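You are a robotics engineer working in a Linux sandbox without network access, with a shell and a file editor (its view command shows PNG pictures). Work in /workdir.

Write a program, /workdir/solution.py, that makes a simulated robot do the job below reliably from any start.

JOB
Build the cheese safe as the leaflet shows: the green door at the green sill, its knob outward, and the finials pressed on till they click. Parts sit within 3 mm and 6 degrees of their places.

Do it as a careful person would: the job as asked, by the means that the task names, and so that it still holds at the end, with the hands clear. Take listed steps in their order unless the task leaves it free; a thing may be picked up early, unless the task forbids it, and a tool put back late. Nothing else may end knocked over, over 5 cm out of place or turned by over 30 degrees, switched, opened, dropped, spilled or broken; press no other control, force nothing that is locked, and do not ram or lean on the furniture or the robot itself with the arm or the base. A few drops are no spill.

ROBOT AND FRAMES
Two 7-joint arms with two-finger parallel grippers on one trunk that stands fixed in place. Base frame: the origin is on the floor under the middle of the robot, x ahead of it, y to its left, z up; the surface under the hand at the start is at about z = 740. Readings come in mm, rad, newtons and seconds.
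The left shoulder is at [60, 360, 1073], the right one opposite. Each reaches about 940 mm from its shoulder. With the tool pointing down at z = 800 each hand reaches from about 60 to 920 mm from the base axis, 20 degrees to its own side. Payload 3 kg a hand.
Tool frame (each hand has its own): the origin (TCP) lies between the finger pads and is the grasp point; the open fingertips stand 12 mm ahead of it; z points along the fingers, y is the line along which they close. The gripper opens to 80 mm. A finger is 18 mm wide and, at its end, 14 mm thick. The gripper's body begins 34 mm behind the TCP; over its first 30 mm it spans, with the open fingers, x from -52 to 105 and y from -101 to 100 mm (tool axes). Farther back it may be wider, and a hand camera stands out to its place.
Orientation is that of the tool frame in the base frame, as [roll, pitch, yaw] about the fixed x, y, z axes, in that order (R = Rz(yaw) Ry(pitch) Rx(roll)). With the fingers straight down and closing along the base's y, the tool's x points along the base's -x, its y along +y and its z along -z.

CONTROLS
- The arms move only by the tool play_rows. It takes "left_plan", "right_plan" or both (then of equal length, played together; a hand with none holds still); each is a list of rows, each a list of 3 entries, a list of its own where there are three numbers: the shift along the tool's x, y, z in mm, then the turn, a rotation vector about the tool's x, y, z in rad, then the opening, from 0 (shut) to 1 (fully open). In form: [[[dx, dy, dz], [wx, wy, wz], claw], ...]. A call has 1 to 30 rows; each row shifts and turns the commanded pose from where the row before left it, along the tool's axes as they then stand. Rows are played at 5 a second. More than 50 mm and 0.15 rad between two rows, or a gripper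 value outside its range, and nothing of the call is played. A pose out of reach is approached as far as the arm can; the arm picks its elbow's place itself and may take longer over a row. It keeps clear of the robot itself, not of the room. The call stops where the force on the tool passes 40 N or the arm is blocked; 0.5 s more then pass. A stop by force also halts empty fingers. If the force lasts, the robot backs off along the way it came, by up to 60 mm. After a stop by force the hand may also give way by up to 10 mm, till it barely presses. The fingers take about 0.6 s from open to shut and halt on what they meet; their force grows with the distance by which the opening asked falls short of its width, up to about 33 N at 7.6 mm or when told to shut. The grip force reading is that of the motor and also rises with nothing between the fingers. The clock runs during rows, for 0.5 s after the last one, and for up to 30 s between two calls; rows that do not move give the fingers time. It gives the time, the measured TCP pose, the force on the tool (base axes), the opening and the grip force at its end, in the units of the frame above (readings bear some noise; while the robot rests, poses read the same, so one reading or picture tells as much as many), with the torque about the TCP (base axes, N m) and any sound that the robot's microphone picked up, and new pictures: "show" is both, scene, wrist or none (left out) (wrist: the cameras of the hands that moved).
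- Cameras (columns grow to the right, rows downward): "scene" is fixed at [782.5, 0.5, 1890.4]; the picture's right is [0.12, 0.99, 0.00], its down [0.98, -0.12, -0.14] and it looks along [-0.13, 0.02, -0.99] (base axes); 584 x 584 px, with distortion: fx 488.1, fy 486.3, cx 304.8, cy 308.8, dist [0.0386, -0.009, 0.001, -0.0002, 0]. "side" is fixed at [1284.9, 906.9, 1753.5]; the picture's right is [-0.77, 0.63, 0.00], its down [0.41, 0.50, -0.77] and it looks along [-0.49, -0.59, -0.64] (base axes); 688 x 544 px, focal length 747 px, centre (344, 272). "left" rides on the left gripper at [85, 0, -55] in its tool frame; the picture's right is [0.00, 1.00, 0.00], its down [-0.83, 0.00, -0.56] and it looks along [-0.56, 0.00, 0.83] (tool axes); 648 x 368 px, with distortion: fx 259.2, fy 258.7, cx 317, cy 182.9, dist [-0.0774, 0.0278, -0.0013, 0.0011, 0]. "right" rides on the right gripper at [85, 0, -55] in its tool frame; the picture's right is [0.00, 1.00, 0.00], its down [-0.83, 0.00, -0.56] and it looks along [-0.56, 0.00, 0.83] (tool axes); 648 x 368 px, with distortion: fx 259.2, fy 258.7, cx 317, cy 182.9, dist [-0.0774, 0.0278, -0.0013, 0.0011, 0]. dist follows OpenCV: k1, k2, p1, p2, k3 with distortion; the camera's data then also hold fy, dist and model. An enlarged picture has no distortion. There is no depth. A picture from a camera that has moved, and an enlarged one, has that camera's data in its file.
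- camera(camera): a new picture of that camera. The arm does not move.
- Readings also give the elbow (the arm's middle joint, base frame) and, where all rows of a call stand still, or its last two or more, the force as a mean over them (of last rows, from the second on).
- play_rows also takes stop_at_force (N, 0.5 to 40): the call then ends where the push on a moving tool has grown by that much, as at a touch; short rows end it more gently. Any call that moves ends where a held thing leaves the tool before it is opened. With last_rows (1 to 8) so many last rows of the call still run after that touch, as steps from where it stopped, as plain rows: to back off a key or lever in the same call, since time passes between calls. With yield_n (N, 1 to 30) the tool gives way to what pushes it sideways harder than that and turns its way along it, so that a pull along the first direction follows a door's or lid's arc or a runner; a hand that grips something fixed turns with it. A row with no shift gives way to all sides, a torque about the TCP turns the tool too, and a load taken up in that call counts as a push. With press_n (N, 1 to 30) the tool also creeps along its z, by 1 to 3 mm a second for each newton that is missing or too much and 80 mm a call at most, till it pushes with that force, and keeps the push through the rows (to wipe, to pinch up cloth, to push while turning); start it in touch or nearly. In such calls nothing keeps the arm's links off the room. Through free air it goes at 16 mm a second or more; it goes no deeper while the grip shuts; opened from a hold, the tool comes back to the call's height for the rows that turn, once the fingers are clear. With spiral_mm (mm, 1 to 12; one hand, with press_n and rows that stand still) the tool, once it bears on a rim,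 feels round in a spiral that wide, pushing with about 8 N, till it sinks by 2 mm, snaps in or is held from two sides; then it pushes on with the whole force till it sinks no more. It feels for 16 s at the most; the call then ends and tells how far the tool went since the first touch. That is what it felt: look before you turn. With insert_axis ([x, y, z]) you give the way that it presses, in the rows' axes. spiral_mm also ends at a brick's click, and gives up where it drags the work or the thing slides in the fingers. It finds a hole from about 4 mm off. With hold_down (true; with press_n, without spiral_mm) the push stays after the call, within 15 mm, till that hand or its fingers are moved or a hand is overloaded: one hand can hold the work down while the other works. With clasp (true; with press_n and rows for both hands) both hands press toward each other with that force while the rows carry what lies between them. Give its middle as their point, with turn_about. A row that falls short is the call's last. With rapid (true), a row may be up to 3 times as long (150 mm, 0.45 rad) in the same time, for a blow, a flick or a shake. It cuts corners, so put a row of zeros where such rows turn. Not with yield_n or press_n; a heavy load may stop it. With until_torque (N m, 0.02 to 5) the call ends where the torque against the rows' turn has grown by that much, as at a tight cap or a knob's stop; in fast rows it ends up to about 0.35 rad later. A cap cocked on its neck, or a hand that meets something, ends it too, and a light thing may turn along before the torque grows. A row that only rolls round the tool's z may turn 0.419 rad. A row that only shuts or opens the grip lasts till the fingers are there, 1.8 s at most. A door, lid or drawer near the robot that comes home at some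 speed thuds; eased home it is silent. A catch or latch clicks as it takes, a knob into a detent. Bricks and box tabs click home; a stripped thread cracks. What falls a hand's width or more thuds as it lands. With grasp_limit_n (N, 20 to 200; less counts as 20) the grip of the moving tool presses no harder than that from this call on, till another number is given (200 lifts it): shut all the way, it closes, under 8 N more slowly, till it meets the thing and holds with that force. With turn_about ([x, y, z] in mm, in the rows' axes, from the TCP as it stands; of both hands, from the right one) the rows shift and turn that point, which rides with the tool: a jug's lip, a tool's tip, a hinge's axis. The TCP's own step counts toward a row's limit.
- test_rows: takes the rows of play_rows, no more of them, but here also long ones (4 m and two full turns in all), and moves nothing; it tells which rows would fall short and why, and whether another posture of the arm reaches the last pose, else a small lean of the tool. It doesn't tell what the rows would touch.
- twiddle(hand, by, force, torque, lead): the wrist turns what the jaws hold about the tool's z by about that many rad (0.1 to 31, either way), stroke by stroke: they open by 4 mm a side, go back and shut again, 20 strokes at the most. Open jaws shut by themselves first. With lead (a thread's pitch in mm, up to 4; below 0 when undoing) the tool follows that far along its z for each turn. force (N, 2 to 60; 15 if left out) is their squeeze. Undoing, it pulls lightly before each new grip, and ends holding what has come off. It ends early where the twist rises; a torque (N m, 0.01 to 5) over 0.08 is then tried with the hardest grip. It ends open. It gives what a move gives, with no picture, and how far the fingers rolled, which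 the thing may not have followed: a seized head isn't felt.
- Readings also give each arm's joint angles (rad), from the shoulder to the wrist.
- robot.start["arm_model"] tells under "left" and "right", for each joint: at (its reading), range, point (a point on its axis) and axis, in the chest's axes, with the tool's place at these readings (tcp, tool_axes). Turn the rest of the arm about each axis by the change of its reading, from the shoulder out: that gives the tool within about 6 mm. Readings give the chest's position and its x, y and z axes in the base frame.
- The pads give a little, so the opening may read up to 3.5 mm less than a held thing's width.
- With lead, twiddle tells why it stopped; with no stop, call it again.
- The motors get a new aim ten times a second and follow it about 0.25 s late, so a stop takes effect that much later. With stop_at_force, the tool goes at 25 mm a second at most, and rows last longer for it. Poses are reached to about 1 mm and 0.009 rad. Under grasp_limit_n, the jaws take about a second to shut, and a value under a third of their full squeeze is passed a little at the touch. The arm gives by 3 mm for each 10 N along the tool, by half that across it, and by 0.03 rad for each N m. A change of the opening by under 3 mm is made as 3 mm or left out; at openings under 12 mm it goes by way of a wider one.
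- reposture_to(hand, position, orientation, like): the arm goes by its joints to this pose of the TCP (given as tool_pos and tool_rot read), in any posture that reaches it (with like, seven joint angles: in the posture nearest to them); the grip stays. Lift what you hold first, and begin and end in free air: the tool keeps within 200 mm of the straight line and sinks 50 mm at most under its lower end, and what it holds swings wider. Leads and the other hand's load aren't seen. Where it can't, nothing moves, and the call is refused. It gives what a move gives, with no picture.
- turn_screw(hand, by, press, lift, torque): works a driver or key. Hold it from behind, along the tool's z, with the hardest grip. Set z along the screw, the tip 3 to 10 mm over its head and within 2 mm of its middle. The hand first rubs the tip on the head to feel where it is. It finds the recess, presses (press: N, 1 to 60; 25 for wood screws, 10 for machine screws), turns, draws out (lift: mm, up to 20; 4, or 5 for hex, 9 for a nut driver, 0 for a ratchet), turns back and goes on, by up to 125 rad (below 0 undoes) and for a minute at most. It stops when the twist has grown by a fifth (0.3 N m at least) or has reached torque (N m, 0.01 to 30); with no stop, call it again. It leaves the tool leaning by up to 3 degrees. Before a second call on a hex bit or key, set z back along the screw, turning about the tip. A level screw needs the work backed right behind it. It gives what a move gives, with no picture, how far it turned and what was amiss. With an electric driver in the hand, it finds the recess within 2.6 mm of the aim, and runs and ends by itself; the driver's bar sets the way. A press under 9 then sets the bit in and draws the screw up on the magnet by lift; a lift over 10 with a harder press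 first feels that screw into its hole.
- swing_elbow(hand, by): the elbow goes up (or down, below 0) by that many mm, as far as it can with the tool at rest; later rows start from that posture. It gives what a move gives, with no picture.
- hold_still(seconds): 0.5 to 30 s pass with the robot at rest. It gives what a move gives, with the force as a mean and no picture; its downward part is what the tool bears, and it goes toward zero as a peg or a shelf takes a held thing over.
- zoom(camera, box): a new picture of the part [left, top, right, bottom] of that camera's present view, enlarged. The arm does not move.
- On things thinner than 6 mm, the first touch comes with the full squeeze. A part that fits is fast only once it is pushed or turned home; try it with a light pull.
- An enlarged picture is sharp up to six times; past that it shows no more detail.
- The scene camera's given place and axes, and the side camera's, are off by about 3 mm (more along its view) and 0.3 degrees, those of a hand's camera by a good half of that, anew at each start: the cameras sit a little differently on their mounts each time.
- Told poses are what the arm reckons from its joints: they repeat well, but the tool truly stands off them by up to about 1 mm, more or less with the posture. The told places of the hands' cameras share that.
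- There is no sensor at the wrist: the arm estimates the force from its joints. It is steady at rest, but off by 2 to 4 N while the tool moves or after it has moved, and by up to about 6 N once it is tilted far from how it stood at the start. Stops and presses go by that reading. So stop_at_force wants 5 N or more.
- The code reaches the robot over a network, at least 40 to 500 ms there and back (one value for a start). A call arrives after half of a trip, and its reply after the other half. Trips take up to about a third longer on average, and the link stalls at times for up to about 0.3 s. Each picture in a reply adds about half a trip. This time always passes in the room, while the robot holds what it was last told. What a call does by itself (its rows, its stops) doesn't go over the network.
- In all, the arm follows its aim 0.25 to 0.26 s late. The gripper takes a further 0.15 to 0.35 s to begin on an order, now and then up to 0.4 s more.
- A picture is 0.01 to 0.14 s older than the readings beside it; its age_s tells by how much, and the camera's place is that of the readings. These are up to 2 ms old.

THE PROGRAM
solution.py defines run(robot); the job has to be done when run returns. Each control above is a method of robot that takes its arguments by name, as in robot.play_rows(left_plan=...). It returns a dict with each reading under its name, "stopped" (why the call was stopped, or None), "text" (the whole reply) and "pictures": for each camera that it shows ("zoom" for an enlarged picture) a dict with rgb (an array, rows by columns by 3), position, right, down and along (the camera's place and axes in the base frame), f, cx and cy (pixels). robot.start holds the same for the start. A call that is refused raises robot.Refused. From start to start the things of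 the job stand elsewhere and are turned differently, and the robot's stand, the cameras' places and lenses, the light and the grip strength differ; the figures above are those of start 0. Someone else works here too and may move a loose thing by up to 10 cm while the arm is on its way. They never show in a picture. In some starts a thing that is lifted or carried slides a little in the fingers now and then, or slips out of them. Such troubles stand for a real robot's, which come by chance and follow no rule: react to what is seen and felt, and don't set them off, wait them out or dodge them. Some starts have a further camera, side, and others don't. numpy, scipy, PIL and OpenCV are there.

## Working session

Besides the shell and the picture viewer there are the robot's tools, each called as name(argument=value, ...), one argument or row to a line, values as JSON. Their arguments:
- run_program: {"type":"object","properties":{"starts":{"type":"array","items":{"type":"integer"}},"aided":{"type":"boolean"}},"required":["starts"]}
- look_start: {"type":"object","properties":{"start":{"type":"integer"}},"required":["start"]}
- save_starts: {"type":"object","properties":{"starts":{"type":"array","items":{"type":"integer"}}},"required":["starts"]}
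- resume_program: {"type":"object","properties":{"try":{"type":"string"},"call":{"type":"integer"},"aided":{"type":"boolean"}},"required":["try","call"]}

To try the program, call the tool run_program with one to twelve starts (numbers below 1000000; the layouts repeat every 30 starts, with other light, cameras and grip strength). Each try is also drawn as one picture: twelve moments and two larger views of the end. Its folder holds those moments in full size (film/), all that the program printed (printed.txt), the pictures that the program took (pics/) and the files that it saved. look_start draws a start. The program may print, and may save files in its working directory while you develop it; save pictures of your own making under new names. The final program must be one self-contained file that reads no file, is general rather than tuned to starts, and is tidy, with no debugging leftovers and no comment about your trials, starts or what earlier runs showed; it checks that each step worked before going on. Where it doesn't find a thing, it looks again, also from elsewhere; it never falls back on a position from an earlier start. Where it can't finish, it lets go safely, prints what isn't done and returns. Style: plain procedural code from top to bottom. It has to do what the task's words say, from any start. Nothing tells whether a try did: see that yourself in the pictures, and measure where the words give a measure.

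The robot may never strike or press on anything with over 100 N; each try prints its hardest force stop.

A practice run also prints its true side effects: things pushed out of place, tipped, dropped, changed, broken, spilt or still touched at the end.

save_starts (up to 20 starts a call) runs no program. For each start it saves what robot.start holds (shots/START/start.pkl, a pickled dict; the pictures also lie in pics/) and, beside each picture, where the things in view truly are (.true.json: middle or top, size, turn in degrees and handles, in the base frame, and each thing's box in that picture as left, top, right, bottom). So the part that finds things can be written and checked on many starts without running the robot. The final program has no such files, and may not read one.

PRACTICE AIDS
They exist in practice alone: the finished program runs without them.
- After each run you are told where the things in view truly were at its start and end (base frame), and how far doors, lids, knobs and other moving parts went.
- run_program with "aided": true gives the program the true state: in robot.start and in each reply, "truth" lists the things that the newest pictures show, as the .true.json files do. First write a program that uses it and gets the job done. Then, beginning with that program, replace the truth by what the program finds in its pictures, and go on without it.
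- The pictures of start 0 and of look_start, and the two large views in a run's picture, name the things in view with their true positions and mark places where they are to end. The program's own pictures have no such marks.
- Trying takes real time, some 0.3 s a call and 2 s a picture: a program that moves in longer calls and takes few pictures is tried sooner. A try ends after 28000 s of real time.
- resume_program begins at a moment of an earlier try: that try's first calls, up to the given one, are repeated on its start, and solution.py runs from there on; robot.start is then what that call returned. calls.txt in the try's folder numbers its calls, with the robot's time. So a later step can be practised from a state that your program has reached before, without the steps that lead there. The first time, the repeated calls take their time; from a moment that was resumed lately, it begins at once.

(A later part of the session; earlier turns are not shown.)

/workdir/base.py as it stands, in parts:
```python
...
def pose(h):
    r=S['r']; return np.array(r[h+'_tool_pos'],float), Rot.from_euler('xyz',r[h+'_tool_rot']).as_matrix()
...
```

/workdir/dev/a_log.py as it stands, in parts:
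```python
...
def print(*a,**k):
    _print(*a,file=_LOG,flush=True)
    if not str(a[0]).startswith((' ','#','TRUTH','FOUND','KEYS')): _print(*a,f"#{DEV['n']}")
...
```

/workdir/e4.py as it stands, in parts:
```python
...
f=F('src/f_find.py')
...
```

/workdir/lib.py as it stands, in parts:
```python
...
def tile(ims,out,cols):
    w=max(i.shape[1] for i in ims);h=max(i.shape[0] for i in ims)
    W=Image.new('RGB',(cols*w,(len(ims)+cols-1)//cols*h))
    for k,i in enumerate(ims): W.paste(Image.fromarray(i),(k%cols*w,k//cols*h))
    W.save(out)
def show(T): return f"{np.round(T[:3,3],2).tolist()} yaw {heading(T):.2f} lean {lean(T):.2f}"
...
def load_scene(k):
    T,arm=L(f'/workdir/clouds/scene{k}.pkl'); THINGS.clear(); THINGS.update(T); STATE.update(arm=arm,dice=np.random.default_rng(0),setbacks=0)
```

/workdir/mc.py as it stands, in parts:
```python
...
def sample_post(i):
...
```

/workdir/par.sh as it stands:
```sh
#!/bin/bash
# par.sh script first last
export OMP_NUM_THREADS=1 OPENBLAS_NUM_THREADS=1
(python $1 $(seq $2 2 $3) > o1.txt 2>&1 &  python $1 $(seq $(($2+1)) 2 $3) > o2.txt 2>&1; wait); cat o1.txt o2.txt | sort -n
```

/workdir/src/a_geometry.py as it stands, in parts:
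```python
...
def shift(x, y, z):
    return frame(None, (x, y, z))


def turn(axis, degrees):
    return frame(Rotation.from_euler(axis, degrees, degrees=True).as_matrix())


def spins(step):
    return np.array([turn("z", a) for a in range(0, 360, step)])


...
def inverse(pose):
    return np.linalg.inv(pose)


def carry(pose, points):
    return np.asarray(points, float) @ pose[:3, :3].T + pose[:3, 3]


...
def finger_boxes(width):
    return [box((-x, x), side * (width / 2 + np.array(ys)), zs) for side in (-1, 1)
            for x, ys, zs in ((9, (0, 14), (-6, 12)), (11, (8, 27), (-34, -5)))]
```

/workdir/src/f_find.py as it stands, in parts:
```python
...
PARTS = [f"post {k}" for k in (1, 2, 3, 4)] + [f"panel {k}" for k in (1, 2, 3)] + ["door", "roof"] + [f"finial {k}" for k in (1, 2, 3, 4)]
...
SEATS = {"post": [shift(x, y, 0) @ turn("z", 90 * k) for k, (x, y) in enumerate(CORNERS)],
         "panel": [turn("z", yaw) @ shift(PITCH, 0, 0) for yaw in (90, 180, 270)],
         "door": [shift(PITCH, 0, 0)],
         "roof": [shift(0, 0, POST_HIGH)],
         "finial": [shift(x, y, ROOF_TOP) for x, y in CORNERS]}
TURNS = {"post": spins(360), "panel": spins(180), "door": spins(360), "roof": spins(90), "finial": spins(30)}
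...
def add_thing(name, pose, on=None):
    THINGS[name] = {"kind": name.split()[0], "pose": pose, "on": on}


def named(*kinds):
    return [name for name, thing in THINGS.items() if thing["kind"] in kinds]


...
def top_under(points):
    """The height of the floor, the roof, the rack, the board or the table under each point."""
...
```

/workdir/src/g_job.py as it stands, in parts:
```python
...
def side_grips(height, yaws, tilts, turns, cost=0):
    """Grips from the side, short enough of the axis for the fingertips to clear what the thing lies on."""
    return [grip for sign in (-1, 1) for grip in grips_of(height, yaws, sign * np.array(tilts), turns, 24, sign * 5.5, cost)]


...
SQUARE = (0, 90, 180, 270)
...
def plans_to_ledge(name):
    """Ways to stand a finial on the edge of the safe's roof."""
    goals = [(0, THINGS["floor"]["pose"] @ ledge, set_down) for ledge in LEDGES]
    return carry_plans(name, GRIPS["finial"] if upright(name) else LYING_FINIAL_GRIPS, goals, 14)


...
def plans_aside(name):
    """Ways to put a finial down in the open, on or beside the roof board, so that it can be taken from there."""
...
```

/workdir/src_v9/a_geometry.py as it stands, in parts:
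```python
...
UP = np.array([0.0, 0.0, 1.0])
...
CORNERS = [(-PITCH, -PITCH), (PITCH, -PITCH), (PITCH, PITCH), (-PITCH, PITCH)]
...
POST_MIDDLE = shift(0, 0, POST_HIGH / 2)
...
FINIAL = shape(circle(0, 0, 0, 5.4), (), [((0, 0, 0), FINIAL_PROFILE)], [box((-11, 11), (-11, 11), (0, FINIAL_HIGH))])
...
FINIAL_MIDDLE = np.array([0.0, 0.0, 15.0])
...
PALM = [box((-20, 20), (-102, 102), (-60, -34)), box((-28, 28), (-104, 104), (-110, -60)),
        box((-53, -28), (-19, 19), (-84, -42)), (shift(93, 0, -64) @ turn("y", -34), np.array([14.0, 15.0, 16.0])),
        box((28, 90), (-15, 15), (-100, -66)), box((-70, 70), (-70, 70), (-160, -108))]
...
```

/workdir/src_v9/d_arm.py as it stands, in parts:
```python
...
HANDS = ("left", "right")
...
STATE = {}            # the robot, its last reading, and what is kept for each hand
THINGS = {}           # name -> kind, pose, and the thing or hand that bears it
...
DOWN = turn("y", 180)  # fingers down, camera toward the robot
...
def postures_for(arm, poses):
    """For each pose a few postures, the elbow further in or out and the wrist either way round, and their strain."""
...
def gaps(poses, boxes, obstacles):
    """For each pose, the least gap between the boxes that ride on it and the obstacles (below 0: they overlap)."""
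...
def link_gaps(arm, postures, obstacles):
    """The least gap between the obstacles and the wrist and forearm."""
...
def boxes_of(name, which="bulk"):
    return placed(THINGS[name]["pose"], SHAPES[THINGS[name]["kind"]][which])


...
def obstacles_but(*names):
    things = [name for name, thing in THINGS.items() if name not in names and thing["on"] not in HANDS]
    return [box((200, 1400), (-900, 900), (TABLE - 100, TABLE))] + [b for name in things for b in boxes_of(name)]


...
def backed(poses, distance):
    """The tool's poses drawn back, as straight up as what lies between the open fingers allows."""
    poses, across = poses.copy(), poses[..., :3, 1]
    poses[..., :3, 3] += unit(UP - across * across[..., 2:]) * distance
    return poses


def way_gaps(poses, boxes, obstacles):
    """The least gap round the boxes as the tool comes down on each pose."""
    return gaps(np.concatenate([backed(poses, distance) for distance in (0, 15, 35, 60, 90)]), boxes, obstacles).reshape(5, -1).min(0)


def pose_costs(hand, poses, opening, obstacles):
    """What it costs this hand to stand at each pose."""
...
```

View /workdir/pics/a.png

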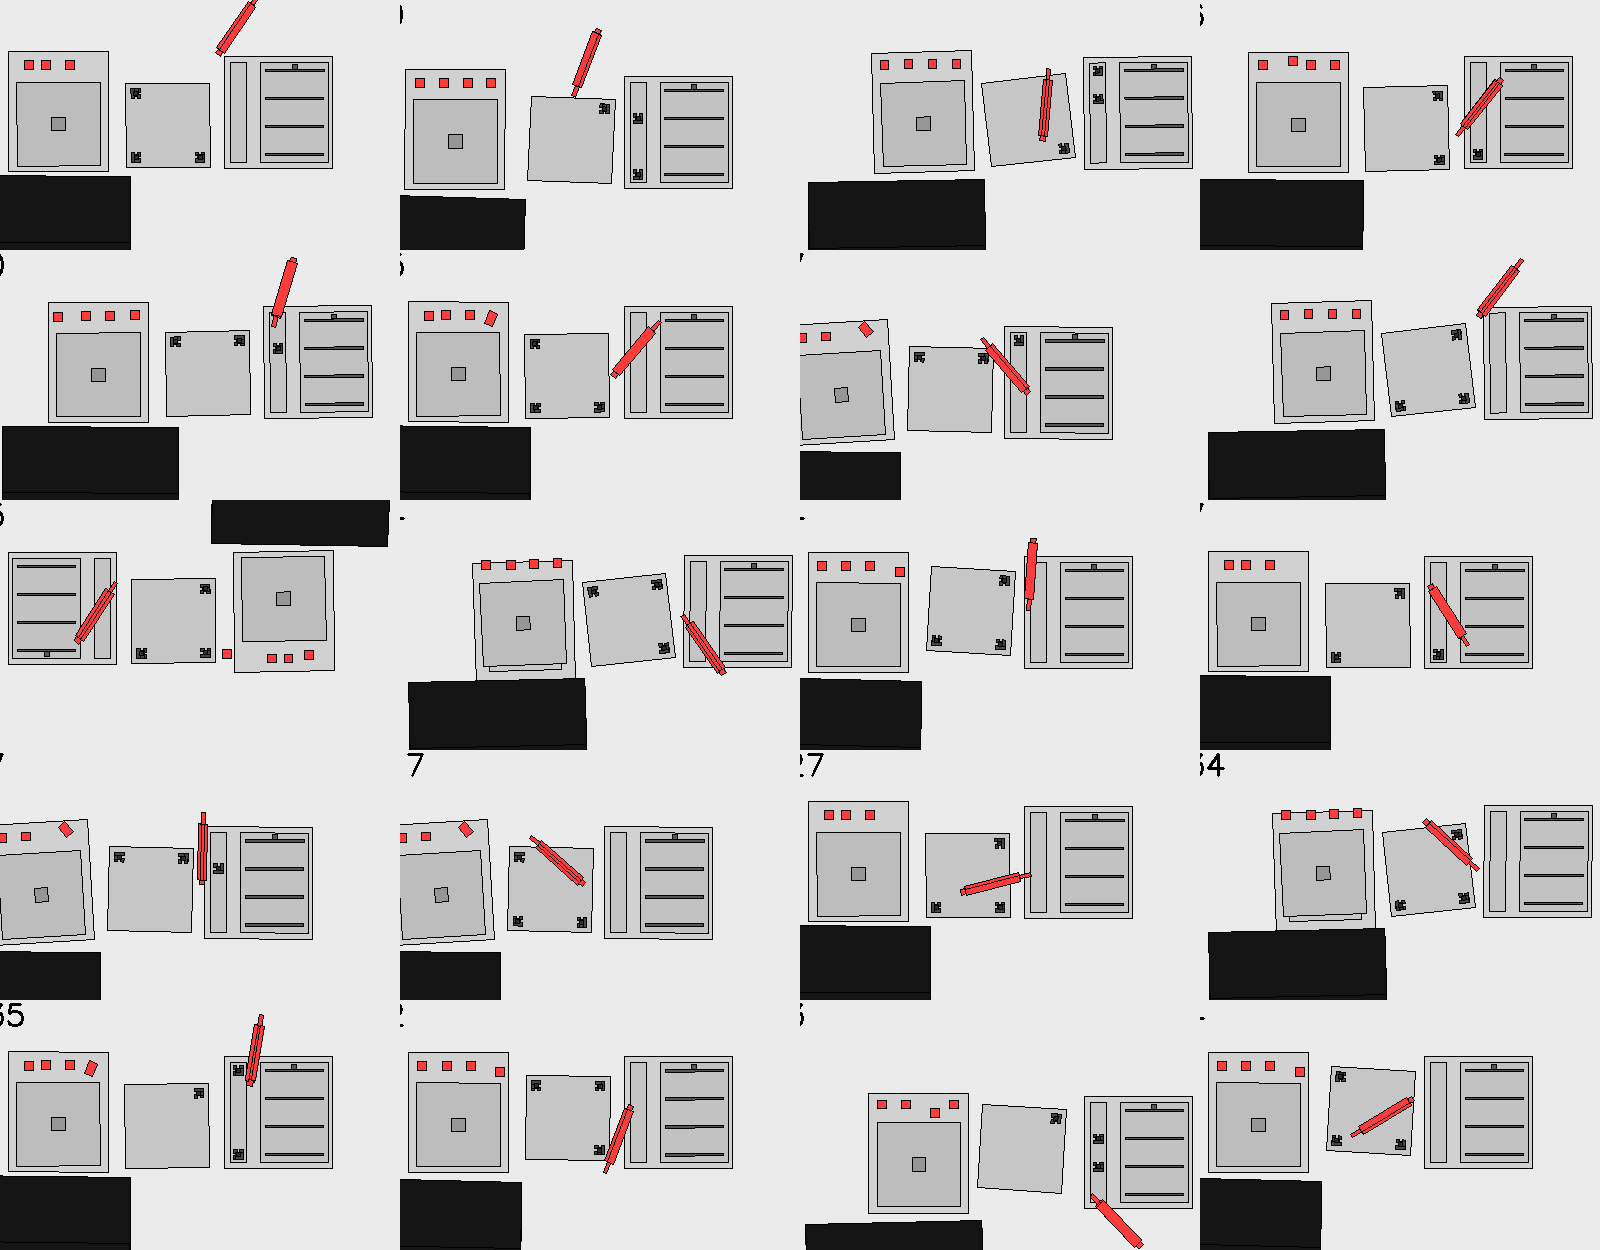

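```bash
cd /workdir && cat > t80.py <<'E'
from mc import *
import mc
def slanted(poses,d,slant):
    return backed(poses@shift(0,0,-min(d,slant)),max(d-slant,0))
def free(poses,opening,ob,slant,own):
    ok=np.arange(len(poses))
    for d in (0,15,35,60,90,130,180):
        if d>90+slant or not len(ok): break
        P=slanted(poses[ok],d,slant)
        ok=ok[gaps(P,PALM,ob)>3]
        if not len(ok): break
        P=slanted(poses[ok],d,slant)
        ok=ok[gaps(P,finger_boxes(opening),ob)>0.5]
    return ok
def test(name):
    rng=np.random.default_rng(0); n=12000; pose=THINGS[name]['pose']; ob=obstacles_but(name)
    h=rng.choice([-4,4,14,30,50,70,90,110,126,138,156,156],n); tilt=rng.uniform(25,155,n); skew=rng.uniform(-45,45,n); roll=rng.uniform(-35,35,n)
    up=spins(90)[np.argmax([(pose@s)[2,0] for s in spins(90)])]; sign=rng.choice([0,180],n); off=rng.uniform(3,8,n)
    G=np.tile(np.eye(4),(n,1,1)); G[:,:3,:3]=Rotation.from_euler('ZYZ',np.c_[roll,tilt+180,sign],degrees=True).as_matrix()
    G[:,:3,:3]=Rotation.from_euler('x',skew[:,None],degrees=True).as_matrix()@G[:,:3,:3]; G[:,0,3]=off; G[:,2,3]=h
    P=pose@up@G; out=[]
    for slant in (0,70):
        good=[]
        for op,m in ((30,h>150),(38,(h<150)&(np.abs(skew)+np.abs(roll)<25)),(46,(h<150)&(np.abs(skew)+np.abs(roll)>=25)&(np.abs(skew)<30)),(58,(h<150)&(np.abs(skew)>=30))):
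            idx=np.flatnonzero(m); idx=idx[gaps(P[idx],PALM,boxes_of(name))>0]; good+=list(idx[free(P[idx],op,ob,slant,None)])
        good=np.array(good[:],int); good=rng.permutation(good)[:500]
        ok=np.zeros(len(good),bool)
        for hand in HANDS if len(good) else ():
            post,c=postures_for(STATE['arm'][hand],P[good]); f=np.isfinite(c)
            if f.any(): c[f]+=np.where(link_gaps(STATE['arm'][hand],post[f],ob)>10,0,np.inf)
            ok|=np.isfinite(c).any(1)
        g=good[ok]
        out.append(f"[{len(g)}"+(f" sk{np.abs(skew[g]).min():.0f} sk@r10:{np.min(np.abs(skew[g])[np.abs(roll[g])<10],initial=99):.0f} pin{(h[g]>150).sum()}" if len(g) else '')+']')
    return ' '.join(out)
for i in [[7,19,21,26,30,35,37,41,45,54,64,87,97,117,127,134,135,'0','5','41'][int(a)] for a in sys.argv[1:]]:
    if isinstance(i,str):
        load_scene(i); name=[n for n in named('post') if THINGS[n]['on'] is None][0]; print(i,'real',test(name)); continue
    name,seats,done=sample_post(i); a=test(name); rest=[n for n in named('post') if THINGS[n]['on']=='rack']; fr=list(seats[done:])
    for r in rest: add_thing(r,THINGS['floor']['pose']@SEATS['post'][fr.pop()],'floor')
    print(i,a,'->',test(name) if rest else '',flush=True)
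E
timeout 570 ./par.sh t80.py 0 19
```

```text
0 real [0] [0]
5 real [0] [0]
7 [0] [0] -> 
19 [1 sk13 sk@r10:13 pin0] [1 sk13 sk@r10:13 pin0] -> [0] [0]
21 [107 sk1 sk@r10:1 pin47] [116 sk1 sk@r10:1 pin47] -> [1 sk38 sk@r10:38 pin0] [0]
26 [0] [0] -> [1 sk44 sk@r10:44 pin1] [1 sk44 sk@r10:44 pin1]
30 [0] [1 sk14 sk@r10:14 pin0] -> [3 sk14 sk@r10:14 pin0] [1 sk14 sk@r10:14 pin0]
35 [163 sk0 sk@r10:0 pin0] [157 sk0 sk@r10:0 pin0] -> 
37 [2 sk0 sk@r10:31 pin0] [2 sk0 sk@r10:31 pin0] -> [2 sk0 sk@r10:31 pin0] [2 sk0 sk@r10:31 pin0]
41 [0] [0] -> 
41 real [0] [0]
45 [103 sk0 sk@r10:1 pin53] [103 sk0 sk@r10:1 pin53] -> 
54 [140 sk0 sk@r10:6 pin0] [148 sk0 sk@r10:6 pin0] -> 
64 [0] [0] -> 
87 [0] [0] -> [0] [0]
97 [0] [0] -> [0] [0]
117 [111 sk0 sk@r10:0 pin12] [106 sk0 sk@r10:0 pin12] -> 
127 [4 sk2 sk@r10:2 pin4] [4 sk2 sk@r10:2 pin4] -> 
134 [1 sk42 sk@r10:42 pin0] [1 sk42 sk@r10:42 pin0] -> 
135 [0] [0] -> [0] [0]
```

```bash
cd /workdir && cat > t81.py <<'E'
from mc import *
for i in map(int,sys.argv[1:]):
    name,seats,done=sample_post(i); ob=obstacles_but(name); pose=THINGS[name]['pose']; print(i,show(pose@POST_MIDDLE))
    hs=[-4,4,14,30,50,70,90,110,126,138]; 
    for hand in HANDS:
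      rows=[]
      for h in hs:
        G=side_grips(h,SQUARE,range(30,151,10),TURNS['post']); P=np.array([pose@g[1] for g in G]); tl=np.array([round(np.degrees(np.arccos(-g[1][2,2]))) for g in G])
        c=np.where(way_gaps(P,PALM,boxes_of(name))>0,pose_costs(hand,P,38,ob),np.inf); ok=np.isfinite(c)
        if ok.any(): rows.append(f"h{h}:{sorted(set(tl[ok].tolist()))}")
      if rows: print('  ',hand,' '.join(rows))
E
python t81.py 21 35 45 54 117
```

```text
21 [681.02, -162.69, 776.0] yaw 85.02 lean 90.00
   right h-4:[60] h4:[60] h30:[70] h50:[80] h70:[80]
35 [697.81, -134.41, 778.0] yaw -130.17 lean 90.00
   left h-4:[80] h4:[80] h14:[80]
   right h14:[80]
45 [663.71, 214.65, 779.4] yaw 56.78 lean 91.15
54 [582.72, -311.55, 779.4] yaw 125.03 lean 91.15
117 [668.99, 52.23, 776.0] yaw 138.17 lean 90.00
   left h14:[70, 80] h30:[80]
   right h-4:[70] h4:[70, 80] h14:[70, 80] h30:[80]
```

```bash
cd /workdir && sed -e '/^for i in \[\[/,$d' t80.py > t82.py && cat >> t82.py <<'E'
for i in [[7,19,26,30,37,41,64,87,97,127,134,135,'0','5','41','29'][int(a)] for a in sys.argv[1:]]:
    if isinstance(i,str): load_scene(i); name=[n for n in named('post') if THINGS[n]['on'] is None][0]
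    else: name,seats,done=sample_post(i)
    for n in named('post'):
        if n!=name: del THINGS[n]
    print(i,test(name),flush=True)
E
timeout 570 ./par.sh t82.py 0 15
```

```text
0 [112 sk0 sk@r10:0 pin0] [116 sk0 sk@r10:0 pin0]
5 [2 sk44 sk@r10:44 pin0] [1 sk44 sk@r10:44 pin0]
7 [1 sk32 sk@r10:32 pin0] [1 sk32 sk@r10:32 pin0]
19 [96 sk0 sk@r10:0 pin9] [112 sk0 sk@r10:0 pin12]
26 [492 sk0 sk@r10:0 pin260] [492 sk0 sk@r10:0 pin254]
29 [240 sk0 sk@r10:0 pin0] [241 sk0 sk@r10:0 pin0]
30 [88 sk3 sk@r10:3 pin34] [92 sk3 sk@r10:3 pin39]
37 [289 sk0 sk@r10:0 pin90] [276 sk0 sk@r10:0 pin93]
41 [0] [0]
41 [69 sk0 sk@r10:4 pin0] [79 sk0 sk@r10:1 pin0]
64 [158 sk2 sk@r10:2 pin45] [150 sk0 sk@r10:7 pin44]
87 [103 sk0 sk@r10:7 pin0] [104 sk0 sk@r10:7 pin0]
97 [131 sk1 sk@r10:1 pin78] [126 sk0 sk@r10:0 pin78]
127 [457 sk0 sk@r10:0 pin88] [457 sk0 sk@r10:0 pin102]
134 [254 sk1 sk@r10:1 pin53] [267 sk0 sk@r10:0 pin47]
135 [0] [0]
```

```bash
cd /workdir && sed -e '/^def test/,$d' t80.py > mcf.py && cat >> mcf.py <<'E'
def sample_finial(i):
    rng=np.random.default_rng(i); load_scene(SC[i%len(SC)]); F=THINGS['floor']['pose']
    for n in named('finial','post'): del THINGS[n]
    for kind in SEATS:
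        for k,(n,seat) in enumerate(zip([p for p in PARTS if p.startswith(kind)],SEATS[kind])):
            if kind!='finial' or k<2: add_thing(n,F@seat,'floor'); THINGS[n]['seat']=k
    ob=obstacles_but(); B=THINGS['board']['pose']
    for _ in range(999):
        a=carry(B,(118,rng.uniform(-90,90),0)); b=carry(F,(*CORNERS[rng.integers(4)],0))
        c=a+(b-a)*np.clip(rng.uniform(-.2,1.4),0,1)+rng.normal(size=3)*70; c[2]=800; th=rng.uniform(0,360)
        c[2]=top_under(c)+12
        P=shift(*c)@turn('z',th)@turn('y',90)@shift(*-FINIAL_MIDDLE)
        if c[2]<790 and gaps(P[None],FINIAL['bulk'],ob)[0]>0.5 and c[0]>430: break
    add_thing('finial 4',P); return 'finial 4'
def test(name):
    rng=np.random.default_rng(0); n=6000; pose=THINGS[name]['pose']; ob=obstacles_but(name); c=carry(pose,FINIAL_MIDDLE)
    P=np.tile(np.eye(4),(n,1,1)); A=np.c_[rng.uniform(0,360,n),rng.uniform(-65,65,n),rng.uniform(-30,30,n)]
    P[:,:3,:3]=Rotation.from_euler('ZYX',A,degrees=True).as_matrix()@DOWN[:3,:3]; P[:,:3,3]=c+UP*rng.uniform(4,10,n)[:,None]; out=[]
    for slant in (0,70):
        good=rng.permutation(free(P,46,ob,slant,None))[:400]; ok=np.zeros(len(good),bool)
        for hand in HANDS if len(good) else ():
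            post,cs=postures_for(STATE['arm'][hand],P[good]); f=np.isfinite(cs)
            if f.any(): cs[f]+=np.where(link_gaps(STATE['arm'][hand],post[f],ob)>10,0,np.inf)
            ok|=np.isfinite(cs).any(1)
        out.append(f"[{len(good)}>{ok.sum()},{(np.abs(A[good[ok],2])<8).sum()}]")
    return ''.join(out)
if __name__=='__main__':
  for i in map(int,sys.argv[1:]):
    name=sample_finial(i); STATE['setbacks']=3
    p=next(plans_to_ledge(name),None) or next(plans_aside(name),None)
    if p is None: print(i,'NONE',carry(inverse(THINGS['floor']['pose'])@THINGS[name]['pose'],FINIAL_MIDDLE).round().tolist(),THINGS[name]['pose'][:2,3].round().tolist(),test(name),flush=True)
E
timeout 570 ./par.sh mcf.py 0 119
```

```text
(no output)
```

```bash
cd /workdir; ps aux | grep python | grep -v grep | head; cat o1.txt o2.txt | head -60; wc -l src/*.py; ls dev; cat build.sh par.sh
```

```text
2 NONE [-128.0, 51.0, -12.0] [778.0, -34.0] [0>0,0][12>0,0]
12 NONE [-79.0, 150.0, -12.0] [776.0, -0.0] [57>0,0][98>0,0]
14 NONE [-121.0, 96.0, -12.0] [519.0, -24.0] [0>0,0][0>0,0]
18 NONE [-27.0, 287.0, -12.0] [857.0, -89.0] [400>0,0][400>0,0]
22 NONE [141.0, 41.0, -12.0] [503.0, -1.0] [20>20,15][59>48,42]
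24 NONE [5.0, -7.0, 12.0] [655.0, 37.0] [0>0,0][0>0,0]
28 NONE [-65.0, -149.0, -12.0] [666.0, 183.0] [2>0,0][8>0,0]
32 NONE [-115.0, 167.0, -12.0] [790.0, 48.0] [79>0,0][112>0,0]
40 NONE [-34.0, -158.0, -0.0] [609.0, -114.0] [10>10,8][18>18,13]
44 NONE [-167.0, -147.0, -12.0] [842.0, 148.0] [232>0,0][267>0,0]
46 NONE [93.0, -150.0, -12.0] [764.0, 25.0] [56>0,0][88>0,0]
48 NONE [-1.0, 27.0, 12.0] [619.0, -6.0] [0>0,0][0>0,0]
50 NONE [149.0, 91.0, -12.0] [790.0, 10.0] [57>0,0][97>0,0]
52 NONE [-114.0, 176.0, -12.0] [803.0, 35.0] [129>0,0][168>0,0]
54 NONE [255.0, 150.0, -12.0] [895.0, 71.0] [400>0,0][400>0,0]
56 NONE [141.0, -52.0, -12.0] [773.0, -21.0] [21>0,0][60>0,0]
58 NONE [-139.0, 14.0, 0.0] [602.0, 19.0] [1>1,1][4>4,3]
60 NONE [54.0, 130.0, -0.0] [637.0, 187.0] [0>0,0][1>0,0]
62 NONE [109.0, 144.0, 0.0] [561.0, -111.0] [53>53,4][66>66,12]
68 NONE [-151.0, -43.0, -12.0] [741.0, 67.0] [49>0,0][92>0,0]
70 NONE [234.0, 120.0, -12.0] [862.0, 48.0] [400>0,0][400>0,0]
80 NONE [-45.0, 18.0, 12.0] [574.0, 74.0] [0>0,0][0>0,0]
84 NONE [33.0, -103.0, 12.0] [659.0, 120.0] [0>0,0][0>0,0]
86 NONE [-59.0, -148.0, -12.0] [764.0, -117.0] [48>0,0][80>0,0]
90 NONE [41.0, 19.0, 12.0] [689.0, -35.0] [0>0,0][0>0,0]
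5 NONE [-44.0, -5.0, 12.0] [705.0, 15.0] [0>0,0][0>0,0]
7 NONE [48.0, 142.0, -12.0] [480.0, 79.0] [0>0,0][0>0,0]
9 NONE [39.0, 20.0, 12.0] [642.0, -83.0] [0>0,0][0>0,0]
11 NONE [-138.0, 94.0, -12.0] [755.0, -5.0] [17>0,0][43>0,0]
15 NONE [17.0, 56.0, 12.0] [567.0, 55.0] [0>0,0][0>0,0]
17 NONE [-27.0, -103.0, 12.0] [511.0, 114.0] [0>0,0][2>2,1]
21 NONE [203.0, -72.0, -12.0] [873.0, -176.0] [377>0,0][400>0,0]
23 NONE [40.0, 137.0, -12.0] [700.0, -158.0] [9>1,1][44>8,8]
29 NONE [74.0, 125.0, -12.0] [681.0, 0.0] [0>0,0][0>0,0]
31 NONE [122.0, -166.0, -0.0] [467.0, 246.0] [0>0,0][5>5,5]
35 NONE [21.0, 27.0, 12.0] [624.0, 49.0] [0>0,0][0>0,0]
47 NONE [53.0, -229.0, -12.0] [862.0, 71.0] [400>0,0][400>0,0]
49 NONE [-45.0, 14.0, 12.0] [542.0, -111.0] [0>0,0][0>0,0]
53 NONE [50.0, 59.0, 12.0] [649.0, 127.0] [0>0,0][0>0,0]
69 NONE [5.0, -28.0, 12.0] [623.0, -143.0] [0>0,0][0>0,0]
71 NONE [48.0, -47.0, 12.0] [561.0, 118.0] [0>0,0][0>0,0]
75 NONE [7.0, 10.0, 12.0] [621.0, 27.0] [0>0,0][0>0,0]
79 NONE [-39.0, -9.0, 12.0] [657.0, 28.0] [0>0,0][0>0,0]
81 NONE [-35.0, 2.0, 12.0] [630.0, -126.0] [0>0,0][0>0,0]
87 NONE [210.0, -257.0, -12.0] [908.0, 246.0] [400>1,1][400>1,1]
   247 src/a_geometry.py
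   216 src/b_vision.py
   219 src/c_search.py
   230 src/d_arm.py
   234 src/e_motion.py
   305 src/f_find.py
   649 src/g_job.py
  2100 total
a_log.py
c_diag.py
h_head.py
l_lower.py
p_probe.py
r_resume.py
s_swing.py
x_slip.py
#!/bin/bash
# build.sh [dev files...]
cd /workdir; cat src/*.py > solution.py; for f in "$@"; do cat dev/$f*.py >> solution.py; done; python -m py_compile solution.py && wc -l solution.py
#!/bin/bash
# par.sh script first last
export OMP_NUM_THREADS=1 OPENBLAS_NUM_THREADS=1
(python $1 $(seq $2 2 $3) > o1.txt 2>&1 &  python $1 $(seq $(($2+1)) 2 $3) > o2.txt 2>&1; wait); cat o1.txt o2.txt | sort -n
```

```bash
cd /workdir; cat src/a_geometry.py
```

```text
from contextlib import suppress
from functools import partial
from itertools import chain, islice

import cv2
import numpy as np
from scipy.ndimage import gaussian_filter, map_coordinates
from scipy.optimize import linear_sum_assignment
from scipy.spatial.transform import Rotation
from scipy.stats import qmc

# ---------------------------------------------------------------- poses (4 x 4, mm)

DEG = np.pi / 180
UP = np.array([0.0, 0.0, 1.0])


def frame(rotation=None, position=(0, 0, 0)):
    pose = np.eye(4)
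    if rotation is not None:
        pose[:3, :3] = rotation
    pose[:3, 3] = position
    return pose


def shift(x, y, z):
    return frame(None, (x, y, z))


def turn(axis, degrees):
    return frame(Rotation.from_euler(axis, degrees, degrees=True).as_matrix())


def spins(step):
    return np.array([turn("z", a) for a in range(0, 360, step)])


def raised(pose, height):
    return shift(0, 0, height) @ pose


def inverse(pose):
    return np.linalg.inv(pose)


def carry(pose, points):
    return np.asarray(points, float) @ pose[:3, :3].T + pose[:3, 3]


def carry_each(poses, point):
    return poses[:, :3, :3] @ point + poses[:, :3, 3]


def unit(vectors):
    vectors = np.asarray(vectors, float)
    return vectors / (np.linalg.norm(vectors, axis=-1, keepdims=True) + 1e-12)


def rotvec(rotation):
    return Rotation.from_matrix(rotation).as_rotvec()


def heading(pose):
    return np.arctan2(pose[1, 0], pose[0, 0]) / DEG


def euler(pose):
    rest = turn("z", -heading(pose)) @ pose
    return [float(np.arctan2(-rest[1, 2], rest[1, 1])), float(np.arctan2(-rest[2, 0], rest[0, 0])), float(heading(pose) * DEG)]


def lean(pose):
    return np.arccos(np.clip(pose[2, 2], -1, 1)) / DEG


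def levelled(pose):
    """The pose stood upright."""
    return along(UP, pose[:3, 3], pose[:3, 0])


def apart(a, b):
    """Distance (mm) and angle (degrees) between two poses."""
    return np.linalg.norm(a[:3, 3] - b[:3, 3]), np.linalg.norm(rotvec(a[:3, :3].T @ b[:3, :3])) / DEG


def along(axis, position, x_near=(1.0, 0.0, 0.0)):
    """The pose at position whose z is axis and whose x is nearest to x_near."""
    z = unit(axis)
    y = np.cross(z, x_near)
    y = unit(y if np.linalg.norm(y) > 1e-3 else np.cross(z, [0.3, 0.5, 0.8]))
    return frame(np.column_stack([np.cross(y, z), y, z]), position)


# ---------------------------------------------------------------- shapes
# A shape has straight edges, turned solids (axis point and a profile of radius, height), and
# boxes (pose, half sizes) that stand for it where it hides things or is in the way.

def box(xs, ys, zs):
    spans = np.array([xs, ys, zs], float)
    return shift(*spans.mean(1)), np.abs(spans[:, 1] - spans[:, 0]) / 2


def placed(pose, boxes):
    return [(pose @ centre, half) for centre, half in boxes]


def outline(points):
    points = np.array(points, float)
    return list(np.stack([points, np.roll(points, -1, 0)], 1))


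def rectangle(xs, ys):
    return [(xs[0], ys[0]), (xs[1], ys[0]), (xs[1], ys[1]), (xs[0], ys[1])]


def level(corners, z):
    return outline([(x, y, z) for x, y in corners])


def prism(corners, low, high):
    return level(corners, low) + level(corners, high) + [np.array([(x, y, low), (x, y, high)]) for x, y in corners]


def circle(x, y, z, radius):
    return level([(x + radius * np.cos(a), y + radius * np.sin(a)) for a in np.arange(20) * 18 * DEG], z)


def shape(edges=(), boxes=(), turned=(), bulk=()):
    """bulk: further boxes, around the turned solids, that are in the way but hide nothing."""
    return {"edges": np.array(edges, float).reshape(-1, 2, 3), "boxes": list(boxes),
            "turned": [(np.array(at, float), np.array(profile, float)) for at, profile in turned],
            "bulk": list(boxes) + list(bulk)}


def combined(parts):
    """One shape made of several (shape, pose); turned solids must stand upright in it."""
    return {"edges": np.concatenate([carry(pose, model["edges"]) for model, pose in parts]),
            "boxes": [b for model, pose in parts for b in placed(pose, model["boxes"])],
            "turned": [(carry(pose, at), profile) for model, pose in parts for at, profile in model["turned"]],
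            "bulk": [b for model, pose in parts for b in placed(pose, model["bulk"])]}


def corners_of(boxes):
    signs = np.array([(x, y, z) for x in (-1, 1) for y in (-1, 1) for z in (-1, 1)])
    return np.concatenate([carry(pose, signs * half) for pose, half in boxes])


def within(points, boxes, margin=0):
    """Which points lie within one of the boxes or the margin round it."""
    return np.any([(np.abs(carry(inverse(pose), points)) < half + margin).all(-1) for pose, half in boxes], 0)


TABLE = 740.0
PITCH = 80.0          # from the middle of the safe to a post, along each axis
FLOOR_THICK = 24.0
BOARD_THICK = 12.0
TENON = 12.0
POST_HIGH = 140.0     # from shoulder to shoulder
PIN_TOP = 168.0
PANEL_HIGH = 138.0
ROOF_THICK = 12.0
FINIAL_HIGH = 33.0
CORNERS = [(-PITCH, -PITCH), (PITCH, -PITCH), (PITCH, PITCH), (-PITCH, PITCH)]

# Floor: origin in the middle of its top, x toward the sill.
FLOOR = shape(
    prism(rectangle((-105, 105), (-105, 105)), -FLOOR_THICK, 0) + level(rectangle((-58, 58), (-58, 58)), 1.2)
    + level(rectangle((89.5, 105), (-50, 50)), 0.2)
    + [e for x, y in CORNERS for e in level(rectangle((x - 7.1, x + 7.1), (y - 7.1, y + 7.1)), 0)],
    [box((-105, 105), (-105, 105), (-FLOOR_THICK, 0))])

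# Post: origin in the middle of its lower shoulder, grooves toward +x and +y.
POST = shape(
    prism([(-12, -12), (12, -12), (12, -3.6), (6.3, -3.6), (6.3, 3.6), (12, 3.6), (12, 12), (3.6, 12), (3.6, 6.3),
           (-3.6, 6.3), (-3.6, 12), (-12, 12)], 0, POST_HIGH) + prism(rectangle((-7, 7), (-7, 7)), 1 - TENON, 0),
    [box((-12, 6.3), (-12, 6.3), (0, POST_HIGH)), box((-12, 12), (-12, -3.6), (0, POST_HIGH)),
     box((-12, -3.6), (-12, 12), (0, POST_HIGH)), box((3.6, 12), (3.6, 12), (0, POST_HIGH)),
     box((-7, 7), (-7, 7), (-TENON, 0))],
    [((0, 0, 0), [(5, POST_HIGH), (5, PIN_TOP - 2), (3, PIN_TOP)])],
    [box((-5, 5), (-5, 5), (POST_HIGH, PIN_TOP))])
POST_ENDS = shape([e for e in prism(rectangle((-7, 7), (-7, 7)), 1 - TENON, -2) if e[0, 2] < -2], POST["boxes"],
                  [((0, 0, 0), [(5, POST_HIGH + 4), (5, PIN_TOP - 2), (3, PIN_TOP)])])
POST_SHAFT = shape([np.clip(e, (-99, -99, 20), (99, 99, 120)) for e in POST["edges"] if np.ptp(e[:, 2]) == POST_HIGH], POST["boxes"])
POST_TOP = shape([np.maximum(e, (-99, -99, POST_HIGH - 35)) for e in POST["edges"] if e[:, 2].max() == POST_HIGH], POST["boxes"], POST["turned"])
POST_FOOT = shape([np.minimum(e, (99, 99, 30)) for e in POST["edges"] if e[:, 2].min() <= 0], POST["boxes"])
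POST_MIDDLE = shift(0, 0, POST_HIGH / 2)

# Panel and door: origin in the middle of the lower edge, x across it (toward the door's knob).
PANEL_EDGES = (prism(rectangle((-3, 3), (-73, 73)), 4, PANEL_HIGH - 4) + prism(rectangle((-3, 3), (-57, 57)), 16, 122)
               + level(rectangle((-2, 2), (-71, 71)), 0) + level(rectangle((-2, 2), (-71, 71)), PANEL_HIGH))
PANEL_RAILS = [box((-3, 3), (-73, -57), (4, 134)), box((-3, 3), (57, 73), (4, 134)),
               box((-3, 3), (-73, 73), (4, 16)), box((-3, 3), (-73, 73), (122, 134)), box((-0.4, 0.4), (-60, 60), (14, 124))]
PANEL_SLAB = box((-3, 3), (-73, 73), (0, PANEL_HIGH))
PANEL_FEET = np.array([(0.0, -72.0, 0.0), (0.0, 72.0, 0.0)])
PANEL = shape(PANEL_EDGES, PANEL_RAILS, (), [PANEL_SLAB])
KNOB_EDGES = [carry(shift(0, 0, 129) @ turn("y", 90), e) for e in circle(0, 0, 9.3, 5.7) + circle(0, 0, 14, 5.7)]
KNOB_EDGES += [np.array([(x0, side * y, 129), (x1, side * y, 129)]) for side in (-1, 1) for x0, x1, y in ((3, 9, 2.5), (10, 13.5, 6))]
DOOR = shape(PANEL_EDGES + KNOB_EDGES, PANEL_RAILS + [box((10, 13.5), (-4, 4), (125, 133))], (), [PANEL_SLAB, box((3, 15), (-6, 6), (123, 135))])
KNOB = shape(KNOB_EDGES, DOOR["boxes"])

# Roof: origin in the middle of its underside.
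ROOF = shape(
    prism(rectangle((-104.6, 104.6), (-104.6, 104.6)), 0, ROOF_THICK) + [e for x, y in CORNERS for e in circle(x, y, ROOF_THICK, 6)],
    [box((-104.6, 104.6), (-104.6, 104.6), (0, ROOF_THICK))],
    [((0, 0, 0), [(20, 12), (20, 15.5), (12.8, 16), (12.8, 44.5), (17, 47.5), (14, 54.8)])],
    [box((-17, 17), (-17, 17), (12, 55))])

# Finial: origin in the middle of its foot, z toward its head.
FINIAL_PROFILE = [(11, 0), (12, 1.5), (12, 18), (9.1, 21), (11, 26), (8.1, 31.2)]
FINIAL = shape(circle(0, 0, 0, 5.4), (), [((0, 0, 0), FINIAL_PROFILE)], [box((-11, 11), (-11, 11), (0, FINIAL_HIGH))])
FINIAL_RIMS = np.array([circle(0, 0, z, radius) for radius, z in FINIAL_PROFILE])[:, :, 0]
FINIAL_MIDDLE = np.array([0.0, 0.0, 15.0])

# Rack: origin on the table under its middle, x along the rows of slots, y toward the posts' row.
RACK_SLOTS = (-105, -35, 35, 105)
SLOT_DEEP = 16.0
RACK = shape(
    prism(rectangle((-140, 140), (-135, 135)), 0, BOARD_THICK) + prism(rectangle((-125, 125), (80, 120)), BOARD_THICK, 26)
    + prism(rectangle((-125, 125), (-125, 45)), BOARD_THICK, 28),
    [box((-140, 140), (-135, 135), (0, BOARD_THICK)), box((-125, 125), (80, 120), (0, 26)),
     box((-125, 125), (-125, 45), (0, 28))])

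# Roof board: origin on the table under its middle, x toward the finials' end.
BOARD = shape(prism(rectangle((-150, 150), (-125, 125)), 0, BOARD_THICK), [box((-150, 150), (-125, 125), (0, BOARD_THICK))],
              (), [box((-120, 60), (-90, 90), (0, BOARD_THICK + 10))])

# Leaflet: origin on the table under its middle, x toward its printed side; it leans back.
LEAFLET = shape(outline([(96.5, -211, 3), (96.5, 211, 3), (-56, 211, 265), (-56, -211, 265)]), (), (),
                placed(shift(96.5, 0, 3) @ turn("y", -30.2), [box((-40, 4), (-220, 220), (-6, 318))])
                + [box((-110, 60 - 41 * k), (-220, 220), (0, 70 * (k + 1))) for k in range(4)])

SHAPES = {"floor": FLOOR, "post": POST, "panel": PANEL, "door": DOOR, "roof": ROOF, "finial": FINIAL,
          "rack": RACK, "board": BOARD, "leaflet": LEAFLET}

# The hand, in the tool's frame.
OPEN = 80.0
FINGER_EDGES = np.array([
    [(8.6, 9.35, 9.8), (8.6, 9.35, -4.6)], [(9.0, 14.2, 8.3), (8.8, 14.3, -4.6)], [(8.5, 9.0, 10.35), (8.5, 2.0, 10.35)],
    [(8.8, 14.3, -5.2), (8.8, 9.6, -5.2)], [(8.3, 8.0, -5.35), (-7.7, 8.0, -5.35)], [(-8.1, 7.6, -5.35), (-8.1, 1.0, -5.35)]])
PALM = [box((-20, 20), (-102, 102), (-60, -34)), box((-28, 28), (-104, 104), (-110, -60)),
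        box((-53, -28), (-19, 19), (-84, -42)), (shift(93, 0, -64) @ turn("y", -34), np.array([14.0, 15.0, 16.0])),
        box((28, 90), (-15, 15), (-100, -66)), box((-70, 70), (-70, 70), (-160, -108))]


def finger_boxes(width):
    return [box((-x, x), side * (width / 2 + np.array(ys)), zs) for side in (-1, 1)
            for x, ys, zs in ((9, (0, 14), (-6, 12)), (11, (8, 27), (-34, -5)))]
```

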